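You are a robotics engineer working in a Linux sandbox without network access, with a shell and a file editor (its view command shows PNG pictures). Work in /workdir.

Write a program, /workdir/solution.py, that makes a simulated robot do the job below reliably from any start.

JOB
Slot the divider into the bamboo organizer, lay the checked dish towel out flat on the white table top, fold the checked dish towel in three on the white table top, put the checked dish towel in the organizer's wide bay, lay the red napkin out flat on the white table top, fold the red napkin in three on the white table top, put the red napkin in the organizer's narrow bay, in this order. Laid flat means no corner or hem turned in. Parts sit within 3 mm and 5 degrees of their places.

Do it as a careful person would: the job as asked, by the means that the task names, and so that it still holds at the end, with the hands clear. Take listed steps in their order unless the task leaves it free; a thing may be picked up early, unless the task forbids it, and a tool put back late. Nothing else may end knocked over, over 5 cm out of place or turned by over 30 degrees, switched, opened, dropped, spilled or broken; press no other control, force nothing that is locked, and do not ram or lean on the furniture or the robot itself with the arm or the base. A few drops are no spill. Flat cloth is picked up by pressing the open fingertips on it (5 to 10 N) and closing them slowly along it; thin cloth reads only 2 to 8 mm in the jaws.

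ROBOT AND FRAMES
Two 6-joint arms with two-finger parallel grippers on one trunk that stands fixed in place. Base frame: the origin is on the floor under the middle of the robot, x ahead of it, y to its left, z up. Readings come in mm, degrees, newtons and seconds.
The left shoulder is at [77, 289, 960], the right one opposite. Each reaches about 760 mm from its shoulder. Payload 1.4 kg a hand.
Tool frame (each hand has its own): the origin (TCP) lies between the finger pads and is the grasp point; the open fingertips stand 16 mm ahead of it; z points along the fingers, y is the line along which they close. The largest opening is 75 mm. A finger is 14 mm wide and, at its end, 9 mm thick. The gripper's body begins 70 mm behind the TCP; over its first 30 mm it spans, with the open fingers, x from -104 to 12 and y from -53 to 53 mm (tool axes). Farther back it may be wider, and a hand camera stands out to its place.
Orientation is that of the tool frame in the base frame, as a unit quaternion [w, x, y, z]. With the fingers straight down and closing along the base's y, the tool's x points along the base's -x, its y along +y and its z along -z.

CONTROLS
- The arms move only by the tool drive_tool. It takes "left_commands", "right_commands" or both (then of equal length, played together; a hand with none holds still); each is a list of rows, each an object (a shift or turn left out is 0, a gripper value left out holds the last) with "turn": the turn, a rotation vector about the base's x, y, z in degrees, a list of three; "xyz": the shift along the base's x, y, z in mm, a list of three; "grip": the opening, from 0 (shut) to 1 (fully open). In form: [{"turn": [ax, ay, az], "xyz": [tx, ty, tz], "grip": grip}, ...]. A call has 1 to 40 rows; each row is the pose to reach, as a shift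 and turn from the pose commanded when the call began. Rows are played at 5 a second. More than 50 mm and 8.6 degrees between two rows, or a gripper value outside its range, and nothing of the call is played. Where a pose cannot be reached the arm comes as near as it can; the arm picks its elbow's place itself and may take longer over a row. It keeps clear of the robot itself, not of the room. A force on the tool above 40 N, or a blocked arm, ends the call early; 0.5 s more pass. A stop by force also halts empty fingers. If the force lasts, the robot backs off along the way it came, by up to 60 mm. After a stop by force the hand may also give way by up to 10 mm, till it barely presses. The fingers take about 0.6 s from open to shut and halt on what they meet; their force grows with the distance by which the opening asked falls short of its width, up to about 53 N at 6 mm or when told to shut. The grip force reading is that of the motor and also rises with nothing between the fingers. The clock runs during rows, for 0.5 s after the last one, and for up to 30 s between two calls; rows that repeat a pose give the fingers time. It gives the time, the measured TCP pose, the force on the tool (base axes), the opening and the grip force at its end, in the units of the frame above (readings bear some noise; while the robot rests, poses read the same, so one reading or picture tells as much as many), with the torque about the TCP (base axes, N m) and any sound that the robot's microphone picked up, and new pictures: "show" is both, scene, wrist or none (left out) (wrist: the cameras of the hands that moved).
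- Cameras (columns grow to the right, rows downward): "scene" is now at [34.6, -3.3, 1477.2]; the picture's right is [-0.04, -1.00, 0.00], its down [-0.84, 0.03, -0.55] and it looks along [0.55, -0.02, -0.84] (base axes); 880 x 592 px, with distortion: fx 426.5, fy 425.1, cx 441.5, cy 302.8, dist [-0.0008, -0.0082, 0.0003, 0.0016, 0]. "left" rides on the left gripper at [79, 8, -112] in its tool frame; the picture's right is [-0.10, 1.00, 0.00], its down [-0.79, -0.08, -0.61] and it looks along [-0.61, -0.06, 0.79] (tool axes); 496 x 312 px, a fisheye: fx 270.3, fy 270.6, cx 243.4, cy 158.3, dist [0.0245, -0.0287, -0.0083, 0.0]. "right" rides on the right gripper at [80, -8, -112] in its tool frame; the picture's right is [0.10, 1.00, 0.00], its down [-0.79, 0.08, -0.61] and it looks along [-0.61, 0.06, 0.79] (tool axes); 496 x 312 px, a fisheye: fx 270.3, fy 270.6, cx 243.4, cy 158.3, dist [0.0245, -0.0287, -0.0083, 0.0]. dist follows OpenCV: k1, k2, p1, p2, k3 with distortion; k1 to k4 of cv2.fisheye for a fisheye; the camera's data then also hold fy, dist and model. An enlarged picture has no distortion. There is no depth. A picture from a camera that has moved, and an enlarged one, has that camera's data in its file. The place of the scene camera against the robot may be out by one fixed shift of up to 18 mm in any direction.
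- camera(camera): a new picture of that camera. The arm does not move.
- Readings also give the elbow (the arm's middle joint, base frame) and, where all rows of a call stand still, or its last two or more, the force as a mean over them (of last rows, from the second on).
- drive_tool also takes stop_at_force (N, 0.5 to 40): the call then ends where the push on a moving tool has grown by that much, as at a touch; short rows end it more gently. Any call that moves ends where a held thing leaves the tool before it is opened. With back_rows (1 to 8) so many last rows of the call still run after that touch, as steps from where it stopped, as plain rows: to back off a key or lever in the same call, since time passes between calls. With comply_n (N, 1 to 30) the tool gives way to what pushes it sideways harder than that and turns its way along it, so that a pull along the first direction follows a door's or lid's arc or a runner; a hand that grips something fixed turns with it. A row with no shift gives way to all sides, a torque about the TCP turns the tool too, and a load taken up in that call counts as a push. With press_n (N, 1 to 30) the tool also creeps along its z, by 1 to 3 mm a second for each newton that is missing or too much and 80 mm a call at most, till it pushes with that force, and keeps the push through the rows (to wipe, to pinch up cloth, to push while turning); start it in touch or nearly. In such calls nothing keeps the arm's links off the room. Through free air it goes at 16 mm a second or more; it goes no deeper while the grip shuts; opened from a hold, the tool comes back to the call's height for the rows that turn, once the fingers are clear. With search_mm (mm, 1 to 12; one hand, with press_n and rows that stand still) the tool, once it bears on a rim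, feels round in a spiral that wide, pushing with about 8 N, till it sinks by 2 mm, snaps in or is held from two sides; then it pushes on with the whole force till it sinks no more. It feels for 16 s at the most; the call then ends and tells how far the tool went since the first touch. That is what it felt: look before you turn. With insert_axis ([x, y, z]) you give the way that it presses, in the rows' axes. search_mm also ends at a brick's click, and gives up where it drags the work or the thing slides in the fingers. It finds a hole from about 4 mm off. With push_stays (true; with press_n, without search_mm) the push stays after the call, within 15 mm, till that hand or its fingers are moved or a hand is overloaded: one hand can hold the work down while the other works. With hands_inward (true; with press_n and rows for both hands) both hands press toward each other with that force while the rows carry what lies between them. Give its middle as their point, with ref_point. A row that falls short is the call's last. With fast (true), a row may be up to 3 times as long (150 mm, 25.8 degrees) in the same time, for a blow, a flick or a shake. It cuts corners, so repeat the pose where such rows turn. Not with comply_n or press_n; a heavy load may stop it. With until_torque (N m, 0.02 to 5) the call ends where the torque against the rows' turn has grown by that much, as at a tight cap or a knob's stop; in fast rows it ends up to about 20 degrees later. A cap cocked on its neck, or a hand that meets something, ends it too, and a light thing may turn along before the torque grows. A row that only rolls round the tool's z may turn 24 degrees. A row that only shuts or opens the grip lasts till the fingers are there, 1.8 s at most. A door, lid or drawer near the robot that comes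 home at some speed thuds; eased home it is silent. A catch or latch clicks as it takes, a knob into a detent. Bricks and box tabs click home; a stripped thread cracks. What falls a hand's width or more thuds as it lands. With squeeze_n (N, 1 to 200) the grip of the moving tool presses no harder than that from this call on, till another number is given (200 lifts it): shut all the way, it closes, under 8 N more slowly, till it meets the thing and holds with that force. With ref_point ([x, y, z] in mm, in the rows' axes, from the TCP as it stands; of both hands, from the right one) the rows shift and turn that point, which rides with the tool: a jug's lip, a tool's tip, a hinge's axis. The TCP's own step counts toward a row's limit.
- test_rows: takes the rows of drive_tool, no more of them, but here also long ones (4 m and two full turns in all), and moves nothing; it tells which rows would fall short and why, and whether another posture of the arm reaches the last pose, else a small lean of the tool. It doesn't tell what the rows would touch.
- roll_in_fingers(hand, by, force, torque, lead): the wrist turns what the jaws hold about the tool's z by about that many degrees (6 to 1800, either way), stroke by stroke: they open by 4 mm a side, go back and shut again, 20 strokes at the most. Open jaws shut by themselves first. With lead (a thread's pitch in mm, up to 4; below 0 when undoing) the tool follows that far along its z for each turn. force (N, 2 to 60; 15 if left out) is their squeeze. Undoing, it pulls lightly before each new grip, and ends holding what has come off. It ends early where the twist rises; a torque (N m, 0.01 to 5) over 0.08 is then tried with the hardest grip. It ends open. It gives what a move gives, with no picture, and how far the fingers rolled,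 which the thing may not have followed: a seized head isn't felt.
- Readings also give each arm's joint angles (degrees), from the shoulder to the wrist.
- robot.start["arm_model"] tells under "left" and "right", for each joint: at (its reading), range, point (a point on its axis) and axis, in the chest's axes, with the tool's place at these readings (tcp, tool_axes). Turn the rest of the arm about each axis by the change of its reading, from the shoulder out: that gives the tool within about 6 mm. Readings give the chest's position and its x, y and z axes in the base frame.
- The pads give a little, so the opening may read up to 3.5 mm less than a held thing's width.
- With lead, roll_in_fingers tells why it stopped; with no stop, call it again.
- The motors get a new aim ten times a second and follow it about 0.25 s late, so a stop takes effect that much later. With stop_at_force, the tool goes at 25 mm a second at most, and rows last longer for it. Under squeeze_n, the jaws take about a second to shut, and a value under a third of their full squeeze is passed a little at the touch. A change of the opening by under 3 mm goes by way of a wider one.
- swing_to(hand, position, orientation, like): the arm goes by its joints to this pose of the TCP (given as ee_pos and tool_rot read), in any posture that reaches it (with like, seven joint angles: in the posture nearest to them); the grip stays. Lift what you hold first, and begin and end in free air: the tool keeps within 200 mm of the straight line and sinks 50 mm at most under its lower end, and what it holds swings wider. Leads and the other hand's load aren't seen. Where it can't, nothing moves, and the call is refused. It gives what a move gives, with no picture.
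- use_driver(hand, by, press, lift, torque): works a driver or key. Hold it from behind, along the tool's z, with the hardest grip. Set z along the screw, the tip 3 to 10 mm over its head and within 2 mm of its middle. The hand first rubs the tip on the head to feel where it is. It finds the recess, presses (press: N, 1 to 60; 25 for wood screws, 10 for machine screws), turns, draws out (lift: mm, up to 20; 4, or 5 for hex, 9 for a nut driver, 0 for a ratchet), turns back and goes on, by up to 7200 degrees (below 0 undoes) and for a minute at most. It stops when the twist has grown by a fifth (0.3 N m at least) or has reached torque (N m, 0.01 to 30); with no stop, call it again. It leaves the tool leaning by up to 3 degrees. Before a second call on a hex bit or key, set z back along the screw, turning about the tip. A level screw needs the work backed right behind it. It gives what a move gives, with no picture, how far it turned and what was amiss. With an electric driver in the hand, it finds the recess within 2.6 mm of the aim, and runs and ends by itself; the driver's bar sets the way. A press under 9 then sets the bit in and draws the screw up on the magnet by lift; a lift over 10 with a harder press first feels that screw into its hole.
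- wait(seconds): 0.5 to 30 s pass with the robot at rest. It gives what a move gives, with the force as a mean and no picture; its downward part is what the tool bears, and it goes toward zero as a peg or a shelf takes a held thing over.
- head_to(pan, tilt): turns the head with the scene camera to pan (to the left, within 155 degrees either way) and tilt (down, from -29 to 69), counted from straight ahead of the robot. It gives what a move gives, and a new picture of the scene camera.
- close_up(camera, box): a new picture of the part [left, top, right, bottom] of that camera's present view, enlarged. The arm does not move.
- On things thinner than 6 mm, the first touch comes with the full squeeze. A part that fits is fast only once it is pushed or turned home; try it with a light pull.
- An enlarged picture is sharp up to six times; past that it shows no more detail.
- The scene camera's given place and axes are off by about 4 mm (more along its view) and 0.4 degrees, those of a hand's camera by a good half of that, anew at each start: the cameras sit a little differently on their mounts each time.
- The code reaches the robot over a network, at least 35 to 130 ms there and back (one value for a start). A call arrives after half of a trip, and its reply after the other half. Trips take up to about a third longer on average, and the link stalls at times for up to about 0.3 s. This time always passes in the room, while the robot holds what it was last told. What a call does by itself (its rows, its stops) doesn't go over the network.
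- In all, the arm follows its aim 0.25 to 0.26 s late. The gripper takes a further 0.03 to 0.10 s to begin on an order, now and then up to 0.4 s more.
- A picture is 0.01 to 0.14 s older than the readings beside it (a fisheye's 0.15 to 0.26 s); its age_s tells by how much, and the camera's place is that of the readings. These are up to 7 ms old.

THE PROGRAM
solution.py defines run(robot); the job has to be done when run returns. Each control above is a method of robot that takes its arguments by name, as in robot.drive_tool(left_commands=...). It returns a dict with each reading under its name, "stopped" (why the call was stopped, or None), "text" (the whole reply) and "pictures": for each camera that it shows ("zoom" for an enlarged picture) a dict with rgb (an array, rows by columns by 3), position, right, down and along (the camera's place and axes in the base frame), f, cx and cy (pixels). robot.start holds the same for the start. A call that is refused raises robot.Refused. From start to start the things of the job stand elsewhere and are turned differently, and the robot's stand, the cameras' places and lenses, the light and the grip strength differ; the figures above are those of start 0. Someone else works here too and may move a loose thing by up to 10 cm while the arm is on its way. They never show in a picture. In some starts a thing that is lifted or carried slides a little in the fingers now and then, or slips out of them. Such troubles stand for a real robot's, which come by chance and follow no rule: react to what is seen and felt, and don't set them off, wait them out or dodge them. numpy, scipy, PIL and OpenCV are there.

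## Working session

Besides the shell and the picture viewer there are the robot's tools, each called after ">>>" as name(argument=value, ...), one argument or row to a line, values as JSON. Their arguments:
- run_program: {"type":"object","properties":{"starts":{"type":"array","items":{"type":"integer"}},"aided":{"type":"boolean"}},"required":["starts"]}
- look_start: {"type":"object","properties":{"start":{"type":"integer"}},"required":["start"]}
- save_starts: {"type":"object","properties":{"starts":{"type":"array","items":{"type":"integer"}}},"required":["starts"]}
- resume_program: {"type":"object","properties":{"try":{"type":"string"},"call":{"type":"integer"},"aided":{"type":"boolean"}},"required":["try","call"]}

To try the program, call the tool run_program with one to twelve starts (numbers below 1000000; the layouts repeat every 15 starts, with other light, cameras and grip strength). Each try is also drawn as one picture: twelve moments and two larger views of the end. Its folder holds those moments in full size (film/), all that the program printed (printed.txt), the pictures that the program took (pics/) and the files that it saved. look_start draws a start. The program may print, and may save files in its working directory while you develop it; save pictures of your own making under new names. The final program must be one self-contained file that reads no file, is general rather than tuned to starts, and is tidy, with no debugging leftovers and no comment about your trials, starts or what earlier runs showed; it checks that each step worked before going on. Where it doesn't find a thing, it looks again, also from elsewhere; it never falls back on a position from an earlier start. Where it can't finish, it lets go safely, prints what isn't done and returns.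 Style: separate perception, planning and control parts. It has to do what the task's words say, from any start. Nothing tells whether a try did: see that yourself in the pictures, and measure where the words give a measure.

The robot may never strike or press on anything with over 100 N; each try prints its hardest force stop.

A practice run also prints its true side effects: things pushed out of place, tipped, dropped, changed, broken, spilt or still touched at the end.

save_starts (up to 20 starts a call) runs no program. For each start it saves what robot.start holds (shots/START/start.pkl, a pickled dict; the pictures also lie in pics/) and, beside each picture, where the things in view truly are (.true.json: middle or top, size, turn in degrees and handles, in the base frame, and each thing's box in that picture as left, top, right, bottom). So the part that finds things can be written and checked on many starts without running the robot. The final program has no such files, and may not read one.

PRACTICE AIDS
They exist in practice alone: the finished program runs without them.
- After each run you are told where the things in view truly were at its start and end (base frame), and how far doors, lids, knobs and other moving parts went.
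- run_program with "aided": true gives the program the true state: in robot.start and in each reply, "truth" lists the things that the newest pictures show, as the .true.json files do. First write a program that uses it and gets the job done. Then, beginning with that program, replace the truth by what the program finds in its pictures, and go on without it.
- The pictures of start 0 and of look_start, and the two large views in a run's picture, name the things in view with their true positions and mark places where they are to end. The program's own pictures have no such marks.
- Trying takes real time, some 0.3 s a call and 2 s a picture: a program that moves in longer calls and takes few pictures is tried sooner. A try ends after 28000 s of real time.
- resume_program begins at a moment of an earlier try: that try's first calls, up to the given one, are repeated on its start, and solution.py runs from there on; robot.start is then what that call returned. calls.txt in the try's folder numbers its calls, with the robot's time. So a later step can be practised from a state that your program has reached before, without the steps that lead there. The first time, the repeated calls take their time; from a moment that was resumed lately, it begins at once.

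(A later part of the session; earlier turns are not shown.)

```bash
cd /workdir; cat src/a_base.py src/d_ctl.py
```

```text
"""Slot the divider into the organizer, then flatten, fold in three and stow the towel and the napkin.

Parts: geometry, the arm model, perception, planning, control, and the job that ties them together.
Lengths are in mm, angles in degrees, forces in newtons, all in the base frame.
"""
import re
from collections import Counter
from contextlib import suppress
from dataclasses import dataclass
from itertools import combinations, permutations, product, takewhile

import cv2
import numpy as np
from scipy import ndimage, optimize
from scipy.spatial.transform import Rotation

SIDE = {"left": 1.0, "right": -1.0}
OTHER = {"left": "right", "right": "left"}
UP = np.array([0.0, 0.0, 1.0])


class Setback(Exception):
    """A step did not work; the caller may look again and retry."""


# ---------------------------------------------------------------------------------------------
# Geometry
# ---------------------------------------------------------------------------------------------

def norm(v):
    return np.linalg.norm(v, axis=-1)


def unit(v):
    v = np.asarray(v, float)
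    return v / np.maximum(norm(v), 1e-9)[..., None]


def heading(angle):
    """The level unit vector (x, y) with this bearing."""
    return np.array([np.cos(np.radians(angle)), np.sin(np.radians(angle))])


def bearing(v):
    return np.degrees(np.arctan2(v[1], v[0]))


def wrap(angle, period=360.0):
    return (angle + period / 2) % period - period / 2


def leftward(v):
    return np.array([-v[1], v[0]])


def at_height(xy, z):
    return np.array([xy[0], xy[1], z], float)


def turn(axis, angle):
    return Rotation.from_rotvec(unit(axis) * angle, degrees=True).as_matrix()


def turn_between(start, end):
    """The rotation vector that takes one orientation to another."""
    return Rotation.from_matrix(end @ start.T).as_rotvec(degrees=True)


# ---------------------------------------------------------------------------------------------
# Arm model
# ---------------------------------------------------------------------------------------------

FINGER_REACH = 16.0
FULL_OPENING = 75.0
FOOT = {hand: np.array([60.0, 300.0 * side, 960.0]) for hand, side in SIDE.items()}
SHOULDER_OFFSET, UPPER_ARM, FOREARM, FOREARM_KINK, WRIST_LINK = 20.0, 264.0, 252.3, 13.8, 74.1
STAND_FRONT, STAND_TOP = 172.0, 850.0
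WRIST_TO_TCP = np.array([44.0, 0.0, 166.3])
JOINT_LOW = np.array([-148.0, -88.0, 28.0, -88.0, 2.0, -118.0])
JOINT_HIGH = np.array([173.0, 118.0, 175.0, 84.0, 178.0, 118.0])
# Balls (x, y, z, radius in the tool frame) that cover the fingers, the gripper and its camera.
HAND_BALLS = np.array([
    [0, 0, 0, 18], [-8, 0, -32, 32], [-20, 25, -78, 36], [-20, -25, -78, 36], [-72, 22, -85, 36],
    [-72, -22, -85, 36], [-44, 0, -128, 38], [35, 0, -105, 18], [82, 0, -114, 22]], float)
# A finger's outline: height over the tip, reach toward the tool's -x, thickness.
FINGER_OUTLINE = np.array([[0, 7, 4], [10, 15, 6], [20, 23, 8], [30, 32, 12], [40, 41, 16], [48, 49, 20],
                           [55, 60, 23], [62, 77, 26], [68, 100, 28]], float)


@dataclass
class Pose:
    """A hand's fingertip point and tool orientation."""
    tip: np.ndarray
    rot: np.ndarray

    @property
    def tcp(self):
        return self.tip - FINGER_REACH * self.rot[:, 2]

    def shifted(self, shift):
        return Pose(self.tip + shift, self.rot)

    def turned(self, axis, angle):
        return Pose(self.tip, turn(axis, angle) @ self.rot)

    def toward(self, other, share):
        part = Rotation.from_rotvec(turn_between(self.rot, other.rot) * share, degrees=True)
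        return Pose(self.tip + (other.tip - self.tip) * share, part.as_matrix() @ self.rot)


def pointing(yaw=0.0, pitch=0.0, roll=0.0):
    """Fingers down, facing `yaw`; `pitch` swings them that way and `roll` to its left."""
    facing = Rotation.from_euler("ZXY", [yaw, roll, -pitch], degrees=True)
    return facing.as_matrix() @ np.diag([-1.0, 1.0, -1.0])


def azimuth(hand, point):
    return bearing(np.asarray(point)[:2] - FOOT[hand][:2])


def posture(hand, pose):
    """Joint angles and link points for a pose, or None where the arm is too short."""
    wrist = pose.tcp - pose.rot @ WRIST_TO_TCP
    swing = azimuth(hand, wrist)
    out, across = at_height(heading(swing), 0), at_height(heading(swing + 90), 0)
    fingers = pose.rot[:, 2]
    dip = np.arctan2(fingers @ out, fingers[2]) % (2 * np.pi)
    along = np.sin(dip) * out + np.cos(dip) * UP
    front = np.sin(dip) * UP - np.cos(dip) * out
    shoulder, knuckle = FOOT[hand] + SHOULDER_OFFSET * out, wrist - WRIST_LINK * along
    span = knuckle - shoulder
    cosine = (span @ span - UPPER_ARM ** 2 - FOREARM ** 2) / (2 * UPPER_ARM * FOREARM)
    if abs(cosine) > 1:
        return None
    bend = np.arccos(cosine)
    lift = np.arctan2(span @ out, span[2]) - np.arctan2(FOREARM * np.sin(bend), UPPER_ARM + FOREARM * cosine)
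    elbow = shoulder + UPPER_ARM * (np.sin(lift) * out + np.cos(lift) * UP)
    angles = np.degrees([0, lift, bend, dip - lift - bend, np.arccos(np.clip(fingers @ across, -1, 1)),
                         np.arctan2(pose.rot[:, 1] @ front, -pose.rot[:, 0] @ front)])
    angles += [-SIDE[hand] * swing, 0, FOREARM_KINK, -FOREARM_KINK, 0, 0]
    over = np.cos(lift + bend) * -out + np.sin(lift + bend) * UP
    return angles, (shoulder, elbow, elbow + 55 * over, knuckle, wrist, front)


def joint_room(hand, pose):
    """Degrees left to the nearest joint limit; negative where the pose is out of reach."""
    found = posture(hand, pose)
    return -99.0 if found is None else min((found[0] - JOINT_LOW).min(), (JOINT_HIGH - found[0]).min())


def stand_room(pose):
    """How far the hand's camera keeps from the crossbar of the robot's stand."""
    x, _, z = pose.tcp + pose.rot @ HAND_BALLS[-1, :3]
    return max(x - STAND_FRONT, z - STAND_TOP) - HAND_BALLS[-1, 3]


def within_reach(hand, pose, room=3.0):
    """The pose with the fingers leant just as far as the stand and the arm's length need."""
    for _ in range(30):
        if stand_room(pose) > 3:
            break
        pose = pose.turned([0, 1, 0], 1.0)
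    axis = at_height(heading(azimuth(hand, pose.tip) - 90), 0)
    for lean in np.arange(0.0, 80.0, 1.5):
        leant = pose.turned(axis, lean)
        if joint_room(hand, leant) >= room:
            return leant
    return pose


def hand_balls(pose):
    return np.c_[pose.tcp + HAND_BALLS[:, :3] @ pose.rot.T, HAND_BALLS[:, 3]]


def hand_points(pose, opening):
    """Points on the outline of the fingers and on the camera's underside."""
    points = [[x, way * (opening / 2 + thickness), -height] for height, reach, thickness in FINGER_OUTLINE
              for x in (7, -reach / 2, -reach) for way in (-1, 1)]
    points += [[x, y, z] for x, z in ((82, -122), (99, -139)) for y in (-22, 22)]
    return pose.tip + np.array(points) @ pose.rot.T


def arm_balls(hand, pose):
    """Balls (x, y, z, radius) that cover the whole arm."""
    found = posture(hand, pose)
    if found is None:
        return hand_balls(pose)
    shoulder, elbow, crest, knuckle, wrist, front = found[1]
    links = [(shoulder, elbow, 46, 6), (crest, knuckle, 46, 6), (wrist, wrist + 72 * front, 36, 3)]
    balls = [np.c_[np.linspace(a, b, count), np.full(count, radius)] for a, b, radius, count in links]
    return np.vstack(balls + [hand_balls(pose)])


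def gap_between(first, second):
    """The least distance between two sets of balls."""
    return (norm(first[:, None, :3] - second[None, :, :3]) - first[:, None, 3] - second[None, :, 3]).min()


def arm_gap(poses):
    return gap_between(*(arm_balls(hand, poses[hand]) for hand in SIDE))


class ArmErrors:
    """How a hand's true pose, in the frame that the scene camera measures in, differs from its reading.

    The model is an offset for each joint, a shift of the whole arm and a shift of the hand.
    """
    SPREAD = np.array([0.5, 0.15, 0.15, 3.0, 2.5, 4.0, 10.0, 10.0, 10.0, 0.4, 0.4, 0.4])

    def __init__(self, hand):
        self.hand = hand
        self.values = np.zeros(len(self.SPREAD))
        self.trim = np.zeros(3)
        self.camera = np.zeros(3)

    def effects(self, pose):
        """The shift and turn of the fingertips for a unit of each model value."""
        shoulder, elbow, _, knuckle, wrist, front = posture(self.hand, within_reach(self.hand, pose, -20))[1]
        across = at_height(heading(azimuth(self.hand, wrist) + 90), 0)
        joints = [(FOOT[self.hand], UP), (shoulder, across), (elbow, across), (knuckle, across),
                  (wrist, front), (wrist, pose.rot[:, 2])]
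        turning = [np.r_[np.radians(np.cross(axis, pose.tip - point)), axis] for point, axis in joints]
        return np.c_[np.transpose(turning), np.eye(6, 3), np.eye(6, 3) @ pose.rot]

    def correct(self, pose, sign=1.0):
        """The true pose for a reading; with sign -1, the reading for a true pose."""
        error = self.effects(pose) @ self.values + np.r_[self.trim, 0, 0, 0]
        return displaced(pose, sign * error)


def displaced(pose, error):
    return Pose(pose.tip + error[:3], Rotation.from_rotvec(error[3:], degrees=True).as_matrix() @ pose.rot)


# ---------------------------------------------------------------------------------------------
# Control
# ---------------------------------------------------------------------------------------------

FAST, CARRY, SLOW = 210.0, 120.0, 40.0
PRESS_GIVE = 1.8
ROWS_PER_SECOND, ROWS_PER_CALL, ROW_TURN = 5.0, 40, 7.5
PARKED = {hand: Pose(np.array([250.0, 400.0 * side, 1005.0]), pointing(25 * side, 5)) for hand, side in SIDE.items()}


class Arms:
    """Both arms, moved in true poses and kept clear of each other."""

    def __init__(self, robot):
        self.robot = robot
        self.state = dict(robot.start)
        self.settled = True
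        self.errors = {hand: ArmErrors(hand) for hand in SIDE}

    def call(self, control, **arguments):
        try:
            reply = getattr(self.robot, control)(**arguments)
        except self.robot.Refused as refusal:
            raise Setback(f"{control} was refused: {refusal}") from refusal
        self.state.update(reply)
        self.settled = control == "wait" or (self.settled and control != "drive_tool")
        return reply

    def reading(self, hand):
        w, x, y, z = self.state[hand + "_tool_rot"]
        rot = Rotation.from_quat([x, y, z, w]).as_matrix()
        return Pose(np.array(self.state[hand + "_ee_pos"]) + FINGER_REACH * rot[:, 2], rot)

    def pose(self, hand):
        return self.errors[hand].correct(self.reading(hand))

    def force(self, hand):
        return np.array(self.state[hand + "_wrist_force"], float)

    def opening(self, hand):
        return self.state[hand + "_opening"]

    def hand_picture(self, hand):
        """A picture from the hand's camera, taken once the hand is at rest."""
        if not self.settled:
            self.call("wait", seconds=0.8)
        data = self.call("camera", camera=hand)["pictures"][hand]
        return Picture(data).remount(self.reading(hand), self.pose(hand), self.errors[hand].camera)

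    def aim(self, hand, pose):
        """The reading at which the hand truly stands at the pose, leant if reaching needs it."""
        return within_reach(hand, self.errors[hand].correct(pose, -1), 4.0)

    def play(self, rows, grips=None, heed_slips=True, **options):
        """Drive through read poses, one a row; gives why it stopped early, or None.

        `grips` gives a hand one opening (mm), or one for each row.
        """
        count, first, origins = len(next(iter(rows.values()))), 0, None
        while first < count:
            origins, last, commands = origins or {hand: self.reading(hand) for hand in rows}, first + ROWS_PER_CALL, {}
            for hand, poses in rows.items():
                lines = [{"xyz": (pose.tcp - origins[hand].tcp).tolist(),
                          "turn": turn_between(origins[hand].rot, pose.rot).tolist()} for pose in poses[first:last]]
                if grips and hand in grips:
                    for line, width in zip(lines, np.broadcast_to(grips[hand], count)[first:]):
                        line["grip"] = float(width / FULL_OPENING)
                commands[hand + "_commands"] = lines
            reply = self.call("drive_tool", **commands, **options)
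            if reply["stopped"] and (heed_slips or "left the tool" not in reply["stopped"]):
                return reply["stopped"]
            short = re.search(r"(?:as far as the arm can:|stopped in) row (\d+)", reply["text"])
            first = first + int(short.group(1)) if short else min(last, count)
            origins = None if short else {hand: poses[first - 1] for hand, poses in rows.items()}
        return None

    def route(self, ways, speed):
        """Rows through the waypoints, at these speeds (mm/s) for the legs, eased in and out."""
        here = {hand: self.pose(hand) for hand in ways}
        track, clock = [{hand: self.reading(hand) for hand in ways}], [0.0]
        legs = len(next(iter(ways.values())))
        for leg, leg_speed in enumerate(np.broadcast_to(speed, legs)):
            goal = {hand: ways[hand][leg] for hand in ways}
            parts = 1 + int(max(max(norm(goal[h].tip - here[h].tip) / 25, norm(turn_between(here[h].rot, goal[h].rot)) / 8)
                                for h in ways))
            for part in range(1, parts + 1):
                last, step = track[-1], {h: self.aim(h, here[h].toward(goal[h], part / parts)) for h in ways}
                clock.append(clock[-1] + 1e-3 + max(
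                    max(norm(step[h].tcp - last[h].tcp) * ROWS_PER_SECOND / leg_speed,
                        norm(turn_between(last[h].rot, step[h].rot)) / ROW_TURN) for h in ways))
                track.append(step)
            here = goal
        count, paces = 0, np.zeros(0)
        while paces.sum() < clock[-1]:
            count += 1
            paces = np.minimum(1.0, 0.45 * np.minimum(np.arange(count) + 1, count - np.arange(count)))
        marks = np.interp(np.cumsum(paces) * clock[-1] / paces.sum(), clock, np.arange(len(clock)))
        firsts = np.minimum(marks.astype(int), len(track) - 2)
        return {h: [track[i][h].toward(track[i + 1][h], mark - i) for i, mark in zip(firsts, marks)] for h in ways}

    def keeps_apart(self, rows):
        standing = {hand: self.pose(hand) for hand in SIDE}
        least = min(10.0, arm_gap(standing) - 5)
        return all(arm_gap({**standing, **{h: self.errors[h].correct(pose) for h, pose in zip(rows, poses)}}) > least
                   for poses in zip(*rows.values()))

    def move(self, ways, speed=FAST, grips=None, hold=0, **options):
        """Move hands through lists of true poses; a Setback if they would meet or do not arrive."""
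        rows = {hand: poses + poses[-1:] * hold for hand, poses in self.route(ways, speed).items()}
        if not self.keeps_apart(rows):
            raise Setback("the arms would come too near each other")
        stopped = self.play(rows, grips, **options)
        if stopped and "left the tool" in stopped:
            raise Setback("the held thing slipped out")
        if stopped:
            raise Setback(stopped)
        if max(norm(self.reading(hand).tip - rows[hand][-1].tip) for hand in rows) > 50:
            raise Setback("a hand did not arrive")

    def shift(self, shifts, speed=SLOW, **options):
        self.move({hand: [self.pose(hand).shifted(shift)] for hand, shift in shifts.items()}, speed, **options)

    def stand(self, hands, rows, grips=None, **options):
        return self.play({hand: [self.reading(hand)] * rows for hand in hands}, grips, **options)

    def get_there(self, hands, choice, speed, **options):
        """Move along the first ways in `choice(hands)` on which the arms keep apart; else one hand after the other."""
        for group in [hands] + [[hand] for hand in hands if len(hands) > 1]:
            ways = next((ways for ways in choice(group) if self.keeps_apart(self.route(ways, speed))), None)
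            if ways:
                self.move(ways, speed, **options)
                if group != hands:
                    self.get_there([OTHER[group[0]]], choice, speed, **options)
                return
        raise Setback("the arms find no way past each other")

    def approach(self, goals, grips):
        """Come down on these poses from above."""
        def choice(hands):
            return ({hand: ways[hand][::-1] + [goals[hand]] for hand in hands} for ways in exits({h: goals[h] for h in hands}))

        self.get_there(list(goals), choice, [FAST, CARRY, CARRY], grips=grips, hold=1)

    def park(self):
        """Rise and draw back out of the scene camera's view."""
        def choice(hands):
            poses = {hand: self.pose(hand) for hand in hands}
            high = all(pose.tip[2] > PARKED[hand].tip[2] - 100 for hand, pose in poses.items())
            return ({hand: ways[hand] + [PARKED[hand]] for hand in hands}
                    for ways in [{hand: [pose, pose] for hand, pose in poses.items()}] * high + list(exits(poses)))

        away = [hand for hand in SIDE if norm(self.pose(hand).tip - PARKED[hand].tip) > 40]
        if away:
            self.get_there(away, choice, [CARRY, FAST, FAST])

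    def touch_down(self, hands, press):
        """Let the fingertips sink till they bear on what is below them with about `press` newtons."""
        for _ in range(12):
            before = {hand: self.reading(hand).tip[2] for hand in hands}
            self.press({hand: [self.reading(hand)] * 4 for hand in hands}, press)
            if all(before[h] - self.reading(h).tip[2] < 2 or self.force(h)[2] > max(0.8 * press, 5) for h in hands):
                return
        raise Setback("the fingers meet nothing below them")

    def press(self, rows, press, grips=None):
        """Play rows while the fingertips keep pressing down."""
        stopped = self.play(rows, grips, heed_slips=False, press_n=press, insert_axis=[0, 0, -1])
        if stopped:
            raise Setback(stopped)

    def slide(self, ways, press, speed=80.0):
        """Draw the fingertips, which rest at the ways' beginnings, along them with a light push."""
        offsets = {hand: self.pose(hand).tip - way[0].tip for hand, way in ways.items()}
        rows = self.route({hand: [pose.shifted(offsets[hand]) for pose in way[1:]] for hand, way in ways.items()}, speed)
        self.press({hand: poses + poses[-1:] * 2 for hand, poses in rows.items()}, press)
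        self.shift({hand: UP * 18 for hand in ways}, 60)

    def work_through(self, hand, poses, widths, rows=4):
        """Move a hand through these poses with an opening for each, in so many rows from one to the next."""
        shares = np.arange(1, rows + 1) / rows
        steps = [self.aim(hand, start.toward(end, share)) for start, end in zip(poses, poses[1:]) for share in shares]
        grips = [start + (end - start) * share for start, end in zip(widths, widths[1:]) for share in shares]
        stopped = self.play({hand: steps + steps[-1:] * 3}, {hand: grips + grips[-1:] * 3}, heed_slips=False)
        if stopped:
            raise Setback(stopped)

    def work_fingers(self, hands, widths, press):
        """Take the pressing fingers through these openings, with a slight creep that keeps the joints from sticking."""
        rows = {hand: [self.reading(hand).shifted(0.3 * row * at_height(self.reading(hand).rot[:2, 1], 0))
                       for row in range(len(widths))] for hand in hands}
        self.press(rows, press, dict.fromkeys(hands, widths))

    def gather(self, hands, press):
        """Shut the open fingertips slowly along the cloth that they press on, and lift a little."""
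        self.work_fingers(hands, PLEAT_WIDTH * np.array([0.8, 0.6, 0.4, 0.2, 0, 0]), press)
        self.play(self.route({hand: [self.pose(hand).shifted(UP * 12)] for hand in hands}, 30))

    def smooth_out(self, hands, press=6.0):
        """Let go by undoing the pinch, which presses the gathered cloth flat again."""
        self.touch_down(hands, press)
        self.work_fingers(hands, PLEAT_WIDTH * np.array([0.2, 0.4, 0.6, 0.8, 1, 1, 1]), press)
        self.shift({hand: UP * 25 for hand in hands}, 60)
```

```bash
cd /workdir; cat src/c_plan.py
```

```text
# ---------------------------------------------------------------------------------------------
# Planning
# ---------------------------------------------------------------------------------------------

JOINT_MARGIN = 10.0
SLIDE_INSET, STRETCH, HEEL, TRAIL = 15.5, 4.5, 5.0, 8.0
PLEAT_WIDTH, PLEAT_INSET, FOLD_LEAN = 56.0, 13.0, 28.0
OVERHANG = 18.0
WAITING = np.array([400.0, -20.0])


def leant_apart(ways, gap=22.0):
    """The waypoints with each hand leant to its own side just as far as the arms need to pass each other."""
    def leant(poses, lean):
        return {hand: pose.turned([1, 0, 0], -SIDE[hand] * lean) for hand, pose in poses.items()}

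    if len(ways) < 2:
        return ways
    steps = [dict(zip(ways, poses)) for poses in zip(*ways.values())]
    leans = [next((lean for lean in range(0, 24, 3) if arm_gap(
        {hand: within_reach(hand, pose) for hand, pose in leant(poses, lean).items()}) > gap), 24) for poses in steps]
    steps = [leant(poses, lean) for poses, lean in zip(steps, ndimage.maximum_filter1d(leans, 3))]
    return {hand: [poses[hand] for poses in steps] for hand in ways}


def exits(poses):
    """Ways up from these poses and out to the hands' own sides, the plainest first."""
    for rise, aside in product((80.0, 35.0), (0.0, 90.0)):
        ways = {}
        for hand, pose in poses.items():
            top = pose.shifted(UP * rise)
            out = at_height(heading(azimuth(hand, pose.tip) + 90 * SIDE[hand]), 0.3) * aside
            ways[hand] = [top, top.shifted(out)]
        yield leant_apart(ways)


def clearance(pose, opening, obstacles):
    return min([box.distance(hand_points(pose, opening)).min() for box in obstacles], default=99.0)


def lowered(pose, level, obstacles):
    """The pose brought down to just over the table, or over what stands on it there."""
    while pose.tip[2] > level + 25 and clearance(pose.shifted(-5 * UP), 30, obstacles) > 12:
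        pose = pose.shifted(-5 * UP)
    return pose


def home_sheet(cloth, organizer, rest, front):
    """Where a cloth is to lie flat: beside the organizer, between the table's front edge and the divider's rest."""
    near = np.clip(rest.corners()[:, 0].min() - 18 - cloth.width, front + 8, front + 25)
    middle = organizer.corners()[:, 1].max() + 41 + TOWEL.length / 2 + (TOWEL.length - cloth.length) / 4
    return Sheet(np.array([near + cloth.width / 2, middle]), 0.0, cloth.width, cloth.length)


def slide_way(hand, places, level, obstacles):
    """The hand's poses with its fingertips at these places, for as far as it can follow them."""
    def fits(pose):
        return (joint_room(hand, pose) >= JOINT_MARGIN and pose.rot[2, 2] < -np.cos(np.radians(37))
                and clearance(pose, 0, obstacles) > 5)

    def pose_at(place, twist):
        pose = within_reach(hand, Pose(at_height(place, level), pointing(azimuth(hand, place) + twist, 12)), JOINT_MARGIN + 2)
        return pose.shifted(at_height(HEEL * unit(pose.rot[:2, 2]), 0))

    return max((list(takewhile(fits, (pose_at(place, twist) for place in places))) for twist in (0, 45, -45, 90, -90)), key=len)


def side_by_side(ways):
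    """The ways brought to one length and leant apart; None where the arms cannot follow them together."""
    count = max(len(way) for way in ways.values())
    ways = leant_apart({hand: way + way[-1:] * (count - len(way)) for hand, way in ways.items()}, 30)
    apart = len(ways) == 1 or all(arm_gap(dict(zip(ways, poses))) > 25 for poses in zip(*ways.values()))
    return ways if apart and all(joint_room(hand, pose) > JOINT_MARGIN / 2 for hand in ways for pose in ways[hand]) else None


def spans(corners):
    return norm(corners[:, None] - corners)


def disorder(corners, goal):
    """How far four corners are from lying spread out at those of the goal."""
    return np.clip(spans(goal) - spans(corners), 0, None).sum() / 2 + 0.4 * norm(corners - goal).sum()


def dragged(corners, shifts, goal):
    """Where the corners come to lie when some are shifted and draw the others after them."""
    corners, lengths = corners.copy(), spans(goal)
    for _ in range(8):
        for i, shift in shifts.items():
            corners[i] += shift / 8
        for i, j in permutations(range(4), 2):
            if i not in shifts and norm(corners[i] - corners[j]) > lengths[i, j]:
                corners[i] = corners[j] + unit(corners[i] - corners[j]) * lengths[i, j]
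    return corners


def plan_slides(sighting, home, level, obstacles, front, tried):
    """The ways on which fingertips draw one or two corners home so as to spread the cloth most, or None.

    `tried` counts how often each choice of corners has been used in vain.
    """
    outward = [unit(ahead * home.ahead + across * home.across) for ahead, across in Sheet.SIGNS]
    corners = [sighting.corner_toward(heading(bearing(way) + sighting.turned())) for way in outward]
    points, goal, ways = np.array([corner.point for corner in corners]), home.corners(), {}
    for hand, i in product(SIDE, range(4)):
        start = sighting.inset(corners[i].point, -corners[i].outward, SLIDE_INSET)
        end = goal[i] + np.sqrt(2) * (STRETCH - SLIDE_INSET) * outward[i]
        if start[0] > front + 8:
            ways[hand, i] = slide_way(hand, np.linspace(start, end, 11), level, obstacles)

    def worth(keys):
        shifts = {i: (goal[i] - points[i]) * (len(ways[hand, i]) - 1) / 10 for hand, i in keys}
        doubt = sum(max(corners[i].flaw - 1.2, 0) * min(norm(shift), 100) / 2 for i, shift in shifts.items())
        strain = np.mean([norm(ways[key][0].tip - FOOT[key[0]]) for key in keys]) / 150
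        return (4 * len(keys) - disorder(dragged(points, shifts, goal), goal) - doubt - strain
                - 15 * tried[frozenset(shifts)])

    singles = [key for key in ways if ways[key]]
    pairs = [(a, b) for a, b in combinations(singles, 2) if a[0] != b[0] and norm(points[a[1]] - points[b[1]]) > 100]
    for keys in sorted([(key,) for key in singles] + pairs, key=worth, reverse=True):
        chosen = side_by_side({key[0]: ways[key] for key in keys})
        if chosen:
            tried[frozenset(i for _, i in keys)] += 1
            return chosen
    return None


def plan_edge_hang(sighting, home, level, obstacles, front):
    """Ways on which fingertips push most of the cloth over the table's edge and draw it home again, or None."""
    sheet, ways, behind, inside = sighting.sheet, {}, 60.0, 24.0
    for hand, side in SIDE.items():
        start = sighting.inset(sheet.point(sheet.depth / 2 - behind, side * sheet.span / 2), -side * sheet.across, inside)
        back = home.point(home.depth / 2 - behind + TRAIL, side * (home.span / 2 - inside + 2))
        out = [front + 24, back[1]]
        places = np.vstack([np.linspace(start, out, 7), np.linspace(out, back, 7)[1:]])
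        ways[hand] = slide_way(hand, places, level, obstacles)
        if len(ways[hand]) < len(places):
            return None
    return side_by_side(ways)


def plan_quarter_turn(sighting, home, level, obstacles):
    """Ways on which fingertips near two opposite corners swing the cloth round till its left hem is the near one, or None."""
    sheet, ways, shares = sighting.sheet, {}, np.linspace(0, 1, 9)
    drift = home.point(-5, -40) - sheet.centre
    for hand, side in SIDE.items():
        spoke = sheet.point(side * 0.36 * sheet.depth, side * 0.36 * sheet.span) - sheet.centre
        places = [sheet.centre + share * drift + norm(spoke) * heading(bearing(spoke) + share * (94 - sheet.yaw))
                  for share in shares]
        ways[hand] = slide_way(hand, places, level, obstacles)
        if len(ways[hand]) < len(places):
            return None
    return side_by_side(ways)


@dataclass
class Pinch:
    """Open fingertips come down on both sides of `spot` and close across the bearing `yaw`."""
    spot: np.ndarray
    yaw: float
    pitch: float
    cost: float = 0.0

    def pose(self, height, roll=0.0):
        return Pose(at_height(self.spot, height), pointing(self.yaw, self.pitch, roll))


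def pinch_options(hand, spot, facing, level, obstacles, slant=30.0):
    """The ways in which a hand that faces about this bearing can pinch at a spot, the easiest first."""
    options = []
    for skew, pitch in product(np.arange(-slant, slant + 1, 15.0), np.arange(2.0, 38.5, 6.0)):
        pinch = Pinch(np.asarray(spot, float), facing + skew, pitch)
        pose = pinch.pose(level)
        if min(joint_room(hand, pose), joint_room(hand, pinch.pose(level + 25))) < JOINT_MARGIN or stand_room(pose) < 6:
            continue
        room = clearance(pose, PLEAT_WIDTH, obstacles)
        if room > 3:
            pinch.cost = (skew / 15) ** 2 + ((pitch - 28) / 25) ** 2 + max(12 - room, 0) / 12
            options.append(pinch)
    return sorted(options, key=lambda pinch: pinch.cost)


def best_pair(options, level):
    """One pinch for each hand, such that the arms keep well apart; gives the cost and the pinches."""
    balls = {hand: [arm_balls(hand, pinch.pose(level + 10)) for pinch in options[hand]] for hand in SIDE}
    best = np.inf, None
    for (left, left_balls), (right, right_balls) in product(*(zip(options[hand], balls[hand]) for hand in SIDE)):
        if left.cost + right.cost < best[0]:
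            gap = gap_between(left_balls, right_balls)
            cost = left.cost + right.cost + (max(28 - gap, 0) / 15) ** 2
            if gap > 16 and cost < best[0]:
                best = cost, {"left": left, "right": right}
    return best


def plan_crease_hold(sighting, level, obstacles):
    """Pinches at both ends of the crease a third of the way in from the cloth's left hem, or None."""
    sheet = sighting.sheet
    spots = [sighting.inset(sheet.point(end * sheet.depth / 2, sheet.span / 6), -end * sheet.ahead, PLEAT_INSET) + 3 * sheet.ahead
             for end in (-1, 1)]
    pairs = [best_pair({hand: pinch_options(hand, spot, sheet.yaw, level, obstacles) for hand, spot in zip(SIDE, order)}, level)
             for order in permutations(spots)]
    return min(pairs, key=lambda pair: pair[0])[1]


def fold_arc(panel):
    """Places (to the left, up, lean) through which the held crease rises by a panel and goes over onto the right hem.

    The rise draws the right hem some way after it, which keeps the end of the arc within reach.
    """
    height, fold = panel - 3, 10 - 0.28 * panel
    rise = [(0.0, 30.0, 6.0), (10.0, height, 14.0)]
    over = [(fold, height, 18.0), (fold - 0.5 * height, 0.87 * height, 22.0),
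            (fold - 0.87 * (height - 8), 0.5 * height, 26.0), (fold - height + 8, 13.0, FOLD_LEAN)]
    return rise, over


def carrying(pinches, sheet, places, level):
    """The hands' ways with the cloth taut between them, through places counted from the pinches.

    The hands lean to the right by up to the given angle, as far as their reach and the other arm allow.
    """
    middle = np.mean([pinch.spot for pinch in pinches.values()], axis=0)
    ways = {hand: [] for hand in pinches}
    for aside, up, most in places:
        poses = {hand: pinch.pose(level + up).shifted(at_height(aside * sheet.across + 2 * unit(pinch.spot - middle), 0))
                 for hand, pinch in pinches.items()}
        for hand in ("right", "left"):
            choice = [poses[hand].turned(at_height(sheet.ahead, 0), lean) for lean in np.arange(most, -30.0, -3.0)]
            poses[hand] = max(choice, key=lambda pose: 5 * min(joint_room(hand, pose), JOINT_MARGIN)
                              + (hand == "left") * min(arm_gap({**poses, hand: pose}), 23))
            ways[hand].append(poses[hand])
    return ways


def plan_overhang(sighting, level, obstacles, front):
    """The way on which the right fingertips square the folded strip and draw its end out over the table's edge, or None."""
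    sheet, behind = sighting.sheet, 55.0
    start = sighting.inset(sheet.point(-sheet.depth / 2, 0), sheet.ahead, 0) + behind * sheet.ahead
    end = [front - OVERHANG - TRAIL + behind, sheet.centre[1]]
    way = slide_way("right", np.linspace(start, end, 3), level, obstacles)
    if len(way) < 3:
        return None
    return {"right": [Pose(pose.tip, way[0].turned(UP, -sheet.yaw * i / 2).rot) for i, pose in enumerate(way)]}


def scooping(edge):
    """Poses and openings by which the near finger dips below the table's edge, comes up under the strip and clamps it."""
    poses, widths = [], []
    for ahead, up, width, roll in ((-33, 45, 75, 25), (-33, -19, 75, 25), (-10, -21, 75, 31), (-8, -7, 55, 31),
                                   (-5, 6, 30, 31), (0, 10, 12, 31), (4, 11, 0, 31)):
        rot = pointing(90, 0, -roll)
        poses.append(Pose(edge + [ahead, 0, up] - rot[:, 1] * width / 2, rot))
        widths.append(width)
    return poses, widths


def stowing_ways(edge, cloth, hanging, bay, level):
    """Lift the strip by its end, brush its tail over the bay's near wall, lay it down and wipe the held end flat.

    `hanging` is the strip's length from the fingertips on.
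    """
    def holding(point, yaw, least_roll):
        choice = [Pose(point, pointing(yaw + across, 0, -roll)) for across in (90, 82) for roll in np.arange(least_roll, 60.0, 2.0)]
        return next((pose for pose in choice if joint_room("right", pose) > JOINT_MARGIN), choice[0])

    def in_line(ahead, height, least_roll):
        return holding(at_height(bay.point(ahead, 0), level + height), bay.yaw, least_roll)

    wall, end = -bay.depth / 2, hanging - cloth.width / 2
    rising = [holding(edge + [ahead, 0, height], 0, 31) for ahead, height in ((10, 0.3 * hanging), (60, hanging + 20))]
    crossing = [holding(edge + [50, -30, hanging + 75], 0, 31), in_line(wall - 20, hanging + 75, 24)]
    laying = [in_line(wall - 45, hanging + 60, 20), in_line(wall - 45, hanging + 8, 16), in_line(wall + 60, 0.85 * hanging, 16),
              in_line(wall + 140, 0.45 * hanging, 0), in_line(end - 25, 30, 0), in_line(end, 20, 0)]
    wiping = [in_line(min(end + 35, -wall - 36), height, 0) for height in (26, 90)]
    return rising, crossing, laying, wiping


def plan_nudge(sighting, bay, shift, level):
    """The way on which the right fingertips draw a strip that lies in its bay by this shift, or None."""
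    height = DIVIDER_SIZE[2] + ORGANIZER_FLOOR
    walls = [Box.standing(bay.point(ahead * bay.depth, across * bay.span), level, bay.yaw, np.array([bay.depth, bay.span, height]))
             for ahead, across in ((1, 0), (-1, 0), (0, 1), (0, -1))]
    for lead in np.arange(85.0, 0.0, -15.0):
        start = bay.point((sighting.sheet.centre - bay.centre) @ bay.ahead + lead * unit(shift) @ bay.ahead, 0)
        way = slide_way("right", np.linspace(start, start + shift + TRAIL / 2 * unit(shift), 3), level + 8, walls)
        if len(way) == 3:
            return {"right": way}
    return None


@dataclass
class DividerGrasp:
    """The open hand at the divider's top edge, the shut hand, and the divider as it then stands."""
    open_pose: Pose
    shut_pose: Pose
    divider: Box


def plan_divider_grasp(divider):
    """Grip the top edge near its middle; where the arm must lean across the divider, this tips toward the hand."""
    along = divider.rot[:, 0] * np.sign(divider.rot[1, 0])
    away, yaw = np.cross(along, UP), bearing(along)
    leans = [turn(-along, lean) for lean in range(0, 58, 2)]
    best = np.inf, None
    for pitch, offset in product((28.0, 20.0), (0.0, 12.0, 24.0)):
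        rot, top = pointing(yaw, pitch), divider.point([0, 0, DIVIDER_SIZE[2] / 2]) - along * offset
        hinge = top - away * REST_SIZE[1] / 2 - UP * (DIVIDER_SIZE[2] + REST_FLOOR)
        opened = [Pose(top - lean @ (13 * UP + 10 * (lean @ away)[2] * away), lean @ rot) for lean in leans]
        shut = [Pose(hinge + lean @ (top - 23 * UP - hinge), lean @ rot) for lean in leans]
        first, second = (next((i for i, pose in enumerate(poses) if joint_room("right", pose) > 5), np.inf)
                         for poses in (opened, shut))
        if first + second + offset / 10 < best[0]:
            tipped = Box(hinge + leans[second] @ (divider.centre - hinge), leans[second] @ turn(UP, yaw), DIVIDER_SIZE)
            best = first + second + offset / 10, DividerGrasp(opened[first], shut[second], tipped)
    return best[1]


def leading_end(seat, gap, depth, tilt=3.0):
    """The tilted divider with its near, lower corner `gap` from the near wall and `depth` under the rim."""
    corner = DIVIDER_SIZE * [-0.5, 0, -0.5]
    return seat.moved([gap + ORGANIZER_WALL - ORGANIZER_SIZE[0] / 2, 0, corner[2] + RIM - depth], pitch=-tilt).moved(-corner)


class Carried:
    """A box in a hand."""

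    def __init__(self, pose, box):
        self.offset, self.rot, self.size = (box.centre - pose.tip) @ pose.rot, pose.rot.T @ box.rot, box.size

    def box(self, pose):
        return Box(pose.tip + pose.rot @ self.offset, pose.rot @ self.rot, self.size)

    def pose(self, box):
        rot = box.rot @ self.rot.T
        return Pose(box.centre - rot @ self.offset, rot)
```

```bash
cd /workdir; cat src/e_look.py src/f_div.py
```

```text
# ---------------------------------------------------------------------------------------------
# Looking about
# ---------------------------------------------------------------------------------------------

class Station:
    """The robot at its table: it looks, and keeps what it has found."""
    GAZES = ((0.0, 56.0), (-25.0, 54.0), (25.0, 54.0), (0.0, 44.0))

    def __init__(self, robot):
        self.arms = Arms(robot)
        self.gaze = self.scene = self.organizer = self.rest = self.front = self.slot = None
        self.level = TABLE_HEIGHT

    @property
    def obstacles(self):
        return [box for box in (self.organizer, self.rest) if box]

    def overview(self):
        self.scene = Picture(self.arms.call("camera", camera="scene")["pictures"]["scene"])
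        return self.scene

    def close_up(self, points, margin=10):
        pixels, size = self.scene.project(np.array(points, float)), np.array(self.scene.rgb.shape[1::-1])
        box = np.r_[np.clip(pixels.min(0) - margin, 0, size - 20), np.clip(pixels.max(0) + margin, 20, size)]
        return Picture(self.arms.call("close_up", camera="scene", box=[int(v) for v in box])["pictures"]["zoom"])

    def whole_view(self):
        return TopView(self.scene, (200, -650), (950, 600), self.level, 3.0)

    def look_for(self, find, *what):
        """Find a thing in a new picture; where it is not found, look again with the head turned."""
        for gaze in self.GAZES:
            if gaze != self.gaze:
                self.arms.call("head_to", pan=gaze[0], tilt=gaze[1])
                self.gaze = gaze
            self.overview()
            try:
                return find(*what)
            except Setback:
                if gaze == self.GAZES[-1]:
                    raise

    def search(self, find, *what):
        """Take the hands out of the view and look for a thing."""
        self.arms.park()
        return self.look_for(find, *what)

    def fit_organizer(self, x, y, yaw):
        """The organizer near a guess, the length of its outline that agrees, and the picture of it."""
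        picture = self.close_up(Box.standing([x, y], self.level, yaw, ORGANIZER_SIZE + 20).corners())
        values, agreeing = fit_boxes(picture, lambda v: [Box.standing(v[:2], v[3], v[2], ORGANIZER_SIZE)],
                                     [x, y, yaw, self.level], [20, 20, 5, 0.01 if self.organizer else 15], 30)
        log('organizer', values[:2] - D['off'][:2], values[2], agreeing)  # dev
        return Box.standing(values[:2], values[3], values[2], ORGANIZER_SIZE), agreeing, picture

    def find_organizer(self):
        """Fit the organizer where it last stood, else wherever a wooden patch of its size shows."""
        guesses = [[*box.centre[:2], box.yaw] for box in [self.organizer] if box]
        for centre, sides, yaw in wood_patches(self.whole_view(), self.scene.origin, 45):
            if norm(sides - ORGANIZER_SIZE[:2] - 20) < 70:
                guesses.append([*centre, wrap(yaw, 90)])
        for guess in guesses:
            box, agreeing, picture = self.fit_organizer(*guess)
            if agreeing > 600:
                self.organizer, self.level = box, box.foot
                return picture
        raise Setback("the organizer is not in view")

    def organizer_stays(self):
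        """Whether the organizer still stands where it did; an arm may hide part of it."""
        self.overview()
        box, agreeing, _ = self.fit_organizer(*self.organizer.centre[:2], self.organizer.yaw)
        return agreeing > 300 and norm(box.corners() - self.organizer.corners()).max() < 4

    def survey(self):
        """Find the organizer, the side of its slot and the table's front edge."""
        picture = self.find_organizer()
        self.slot = slot_side(picture, self.organizer)
        self.front = front_edge(self.whole_view())

    def loose_wood(self):
        return wood_patches(self.whole_view(), self.scene.origin, 6, self.organizer)

    def find_divider(self):
        """The divider and the rest in which it stands."""
        for centre, sides, yaw in self.loose_wood():
            if 200 < sides[0] < 360 and 25 < sides[1] < 110:
                guess = [*centre, yaw, 0]
                picture = self.close_up(divider_in_rest(guess, self.level)[0].corners(), 20)
                values, agreeing = fit_boxes(picture, lambda v: divider_in_rest(v, self.level), guess, [20, 20, 5, 20], 25)
                if agreeing > 380:
                    return divider_in_rest(values, self.level)
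        raise Setback("the divider is not in view")

    def find_rest(self):
        """Note where the empty rest stands, if it shows."""
        for centre, sides, yaw in self.loose_wood():
            if norm(sides - REST_SIZE[:2] - 12) < 30:
                picture = self.close_up(Box.standing(centre, self.level, yaw, REST_SIZE + 30).corners())
                values, agreeing = fit_boxes(picture, lambda v: [Box.standing(v[:2], self.level, v[2], REST_SIZE)],
                                             [*centre, yaw], [10, 10, 5], 15)
                if agreeing > 150:
                    self.rest = Box.standing(values[:2], self.level, values[2], REST_SIZE)

    def measure_divider(self, guess, gate):
        self.overview()
        return fit_divider(self.close_up(guess.corners(), 15 + gate // 2), guess, gate)

    def seat(self):
        """The divider as it stands in the slot."""
        height = ORGANIZER_FLOOR + (DIVIDER_SIZE[2] - ORGANIZER_SIZE[2]) / 2
        return Box(self.organizer.point([0, self.slot * SLOT_OFFSET, height]), self.organizer.rot, DIVIDER_SIZE)

    def check_seated(self):
        """A Setback unless the divider's outline fits the slot better than with an end left on the rim."""
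        self.find_organizer()
        seat = self.seat()
        picture = self.close_up(seat.corners(), 25)
        seen, agreeing = fit_divider(picture, seat, 8)
        raised = max(fit_divider(picture, seat.moved(UP * RIM / 2, pitch), 8)[1] for pitch in (-7.5, 7.5))
        log('seated', seat.offset(seen), agreeing, raised)  # dev
        if agreeing < max(200, raised) or abs(seat.offset(seen)[1]) > 2.5:
            raise Setback("the divider is not seen in the slot")

    def bay(self, cloth):
        """The floor of the bay that the cloth belongs in."""
        side = -self.slot if cloth.wide_bay else self.slot
        wall = side * (ORGANIZER_SIZE[1] / 2 - ORGANIZER_WALL)
        divider = self.slot * SLOT_OFFSET + side * DIVIDER_SIZE[1] / 2
        return Sheet(self.organizer.point([0, (wall + divider) / 2, 0])[:2], self.organizer.yaw,
                     ORGANIZER_SIZE[0] - 2 * ORGANIZER_WALL, abs(wall - divider))

    def home(self, cloth):
        return home_sheet(cloth, self.organizer, self.rest, self.front)

    def find_cloth(self, cloth, height=1.0):
        """The cloth's outline, taken to lie this high over the table."""
        view = TopView(self.scene, (200, -650), (950, 600), self.level + height, 3.0)
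        lines = view.outlines(view.cloth_mask(cloth), 1500)
        if not lines:
            raise Setback(f"the {cloth.name} is not in view")
        points = np.vstack([line for line in lines if norm(line.mean(0) - lines[0].mean(0)) < cloth.length])
        low, high = points.min(0) - 35, points.max(0) + 35
        picture = self.close_up([[x, y, self.level + height] for x in (low[0], high[0]) for y in (low[1], high[1])], 0)
        self.picture = picture  # dev
        view = TopView(picture, low, high, self.level + height)
        lines = view.outlines(view.cloth_mask(cloth), 1500)
        if not lines:
            raise Setback(f"the {cloth.name} is not clear in the picture")
        return Sighting(cloth, view, lines[0])

    def free_spot(self, wish):
        """The bare place on the table nearest to `wish`."""
        view = self.whole_view()
        bare = view.seen & (np.abs(view.warm) < 0.2) & (view.light > -0.7)
        places = view.points[view.morph(view.morph(bare, cv2.MORPH_CLOSE, 3), cv2.MORPH_ERODE, 36)][:, :2]
        if not len(places):
            raise Setback("there is no bare place on the table")
        return places[np.argmin(norm(places - wish))]


# ---------------------------------------------------------------------------------------------
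# The job: getting ready and slotting the divider
# ---------------------------------------------------------------------------------------------

def calibrate(station, hand):
    """Learn an arm's errors from its camera's views of the organizer and a touch on the table."""
    arms, views = station.arms, []
    errors = arms.errors[hand] = ArmErrors(hand)
    station.search(station.find_organizer)
    centre, spot = station.organizer.centre, station.free_spot([360, 130 * SIDE[hand] + 50])
    if norm(centre - FOOT[hand]) < 600:
        stands = [(-155, 0, 250, 0, 8), (-35, 0, 160, 0, 0), (-90, 110, 170, -25, 0), (-10, 220, 130, -75, 0)]
    else:
        stands = [(-130, 340, 170, -60, 20), (0, 320, 130, -85, 20), (-5, 220, 130, -70, 30), (-90, 200, 190, -55, 35)]
    for x, y, height, yaw, pitch in stands:
        tip = at_height(centre[:2] + [x, y], station.level + height)
        arms.move({hand: [Pose(tip, pointing(yaw, pitch))]}, grips={hand: 0}, hold=1)
        views.append((arms.reading(hand), arms.hand_picture(hand)))
    errors.camera = np.median([camera_slip(picture, pose) for pose, picture in views], axis=0)
    for pose, picture in views:
        picture.remount(pose, pose, errors.camera)
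    fit_arm_errors(errors, views, [], station.organizer)
    down = Pose(at_height(spot, station.level), pointing(azimuth(hand, spot)))
    arms.move({hand: [down.shifted(UP * 130), down.shifted(UP * 22)]}, [FAST, CARRY])
    arms.touch_down([hand], 7)
    fit_arm_errors(errors, views, [arms.reading(hand)], station.organizer)
    arms.shift({hand: UP * 15})
    if not station.search(station.organizer_stays):
        raise Setback("the organizer has moved")


def get_ready(station):
    station.search(station.survey)
    for hand in ("right", "left"):
        retry(station, 3, calibrate, hand)


def take_divider(station):
    """Grip the divider's top edge and lift it out of its rest; gives it as carried."""
    arms = station.arms
    divider, station.rest = station.search(station.find_divider)
    grasp = plan_divider_grasp(divider)
    if grasp is None:
        raise Setback("the divider is out of reach")
    back = -grasp.open_pose.rot[:, 2]
    hover = grasp.open_pose.shifted(25 * (back + UP))
    arms.move({"right": [hover.shifted(70 * UP + 40 * back), hover]}, [FAST, CARRY], {"right": 46}, hold=2)
    seen, agreeing = station.measure_divider(divider, 6)
    if agreeing < 60 or abs(divider.offset(seen)[1]) > 3:
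        raise Setback("the divider has moved")
    for _ in range(2):
        arms.move({"right": [grasp.open_pose]}, SLOW, hold=1)
    closing = [arms.aim("right", grasp.open_pose.toward(grasp.shut_pose, share)) for share in np.arange(1, 7) / 6]
    arms.play({"right": closing}, {"right": [42, 38, 34, 30, 26, 22]})
    held, upward = grasp.shut_pose, grasp.divider.rot[:, 2]
    for _ in range(4):
        arms.move({"right": [held]}, SLOW, hold=2)
        arms.stand(["right"], 5, {"right": [17, 12, 6, 0, 0]})
        log('closed', arms.opening("right"), (arms.pose("right").tip - held.tip) @ grasp.divider.rot)  # dev
        if arms.opening("right") > 11:
            held = held.shifted(5 * upward)
        elif arms.opening("right") > 4 and (arms.pose("right").tip - held.tip) @ upward < 4:
            break
        arms.stand(["right"], 2, {"right": 22})
    else:
        raise Setback("the fingers do not shut well on the divider")
    arms.move({"right": [held.shifted(UP * 30), held.shifted(UP * 100)]}, [25, CARRY])
    return Carried(held, grasp.divider)


def bring(arms, carried, boxes, speed, hold=0):
    """Carry the divider through these places."""
    if not 4 < arms.opening("right") < 11:
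        raise Setback("the divider is not in the hand")
    arms.move({"right": [carried.pose(box) for box in boxes]}, speed, hold=hold)


def stand_slantwise(station, carried):
    """Press the carried divider on the organizer's floor, which levels it; gives it as carried then."""
    arms = station.arms
    for _ in range(3):
        slantwise = station.seat().moved([0, -station.slot * SLOT_OFFSET, 0], yaw=40)
        bring(arms, carried, [slantwise.moved(UP * 110)], CARRY)
        if station.organizer_stays():
            break
        bring(arms, carried, [Box.standing(WAITING, station.level + 130, 75, DIVIDER_SIZE)], CARRY, hold=2)
        station.look_for(station.find_organizer)
    bring(arms, carried, [slantwise.moved(UP * 12)], CARRY, hold=1)
    arms.touch_down(["right"], 6)
    touching = arms.pose("right").shifted(UP * PRESS_GIVE)
    return Carried(touching, slantwise.moved(slantwise.offset(carried.box(touching)) * [1, 1, 0]))


def true_up(station, carried):
    """Level the carried divider, then look how it sits in the hand over the slot."""
    carried, arms = stand_slantwise(station, carried), station.arms
    bring(arms, carried, [carried.box(arms.pose("right")).moved(UP * (RIM + 27))], CARRY)
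    bring(arms, carried, [station.seat().moved(UP * (RIM + height)) for height in (20, 12)], [CARRY, SLOW], hold=2)
    arms.call("wait", seconds=0.5)
    expected = carried.box(arms.pose("right"))
    seen, agreeing = station.measure_divider(expected, 20)
    if agreeing < 100:
        raise Setback("the divider is not seen in the hand")
    return Carried(arms.pose("right"), expected.moved(expected.offset(seen) * [1, 0.3, 0] + [1.5, 0, 0]))


def ease_in(station, carried, aside):
    """Lead the divider's near end into the slot, then let the far end follow; tells whether it reached the floor."""
    arms, seat = station.arms, station.seat().moved([0, aside, 0])
    for _ in range(2):
        bring(arms, carried, [leading_end(seat, 13, -6.5)], SLOW, hold=1)
    bring(arms, carried, [leading_end(seat, 1, 4.5), leading_end(seat, -5, 7)], 15, hold=2)
    log('led', leading_end(seat, -5, 7).offset(carried.box(arms.pose("right"))))  # dev
    bring(arms, carried, [leading_end(seat, -5, 8)], 15, hold=2)
    log('led', leading_end(seat, -5, 8).offset(carried.box(arms.pose("right")))); tlog(station, 'lead')  # dev
    ahead = seat.offset(carried.box(arms.pose("right")))[0]
    bring(arms, carried, [seat.moved([ahead - 1, 0, RIM - 12], pitch=-1), seat.moved([ahead + 0.5, 0, 8])], 20)
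    for press in (6, 10):
        arms.touch_down(["right"], press)
        offset = seat.offset(carried.box(arms.pose("right")))
        log('pressed', press, offset); tlog(station, 'press')  # dev
        if not 0.5 < offset[2] < 7:
            break
    return offset[2] < 0.5 and abs(offset[1] + aside) < 4.5


def insert_divider(station):
    """Take the divider from its rest and seat it in the organizer's slot."""
    arms, carried = station.arms, take_divider(station)
    for aside in (0, -2, 2, -4, 4, 0):
        carried = true_up(station, carried)
        if ease_in(station, carried, aside):
            break
        arms.shift({"right": UP * (RIM + 30)}, 25)
    else:
        stand_slantwise(station, carried)
    arms.stand(["right"], 2, {"right": 30})
    arms.shift({"right": UP * 50}, 80)
    station.search(station.check_seated)


def slot_divider(station):
    retry(station, 3, insert_divider)
    station.find_rest()
```

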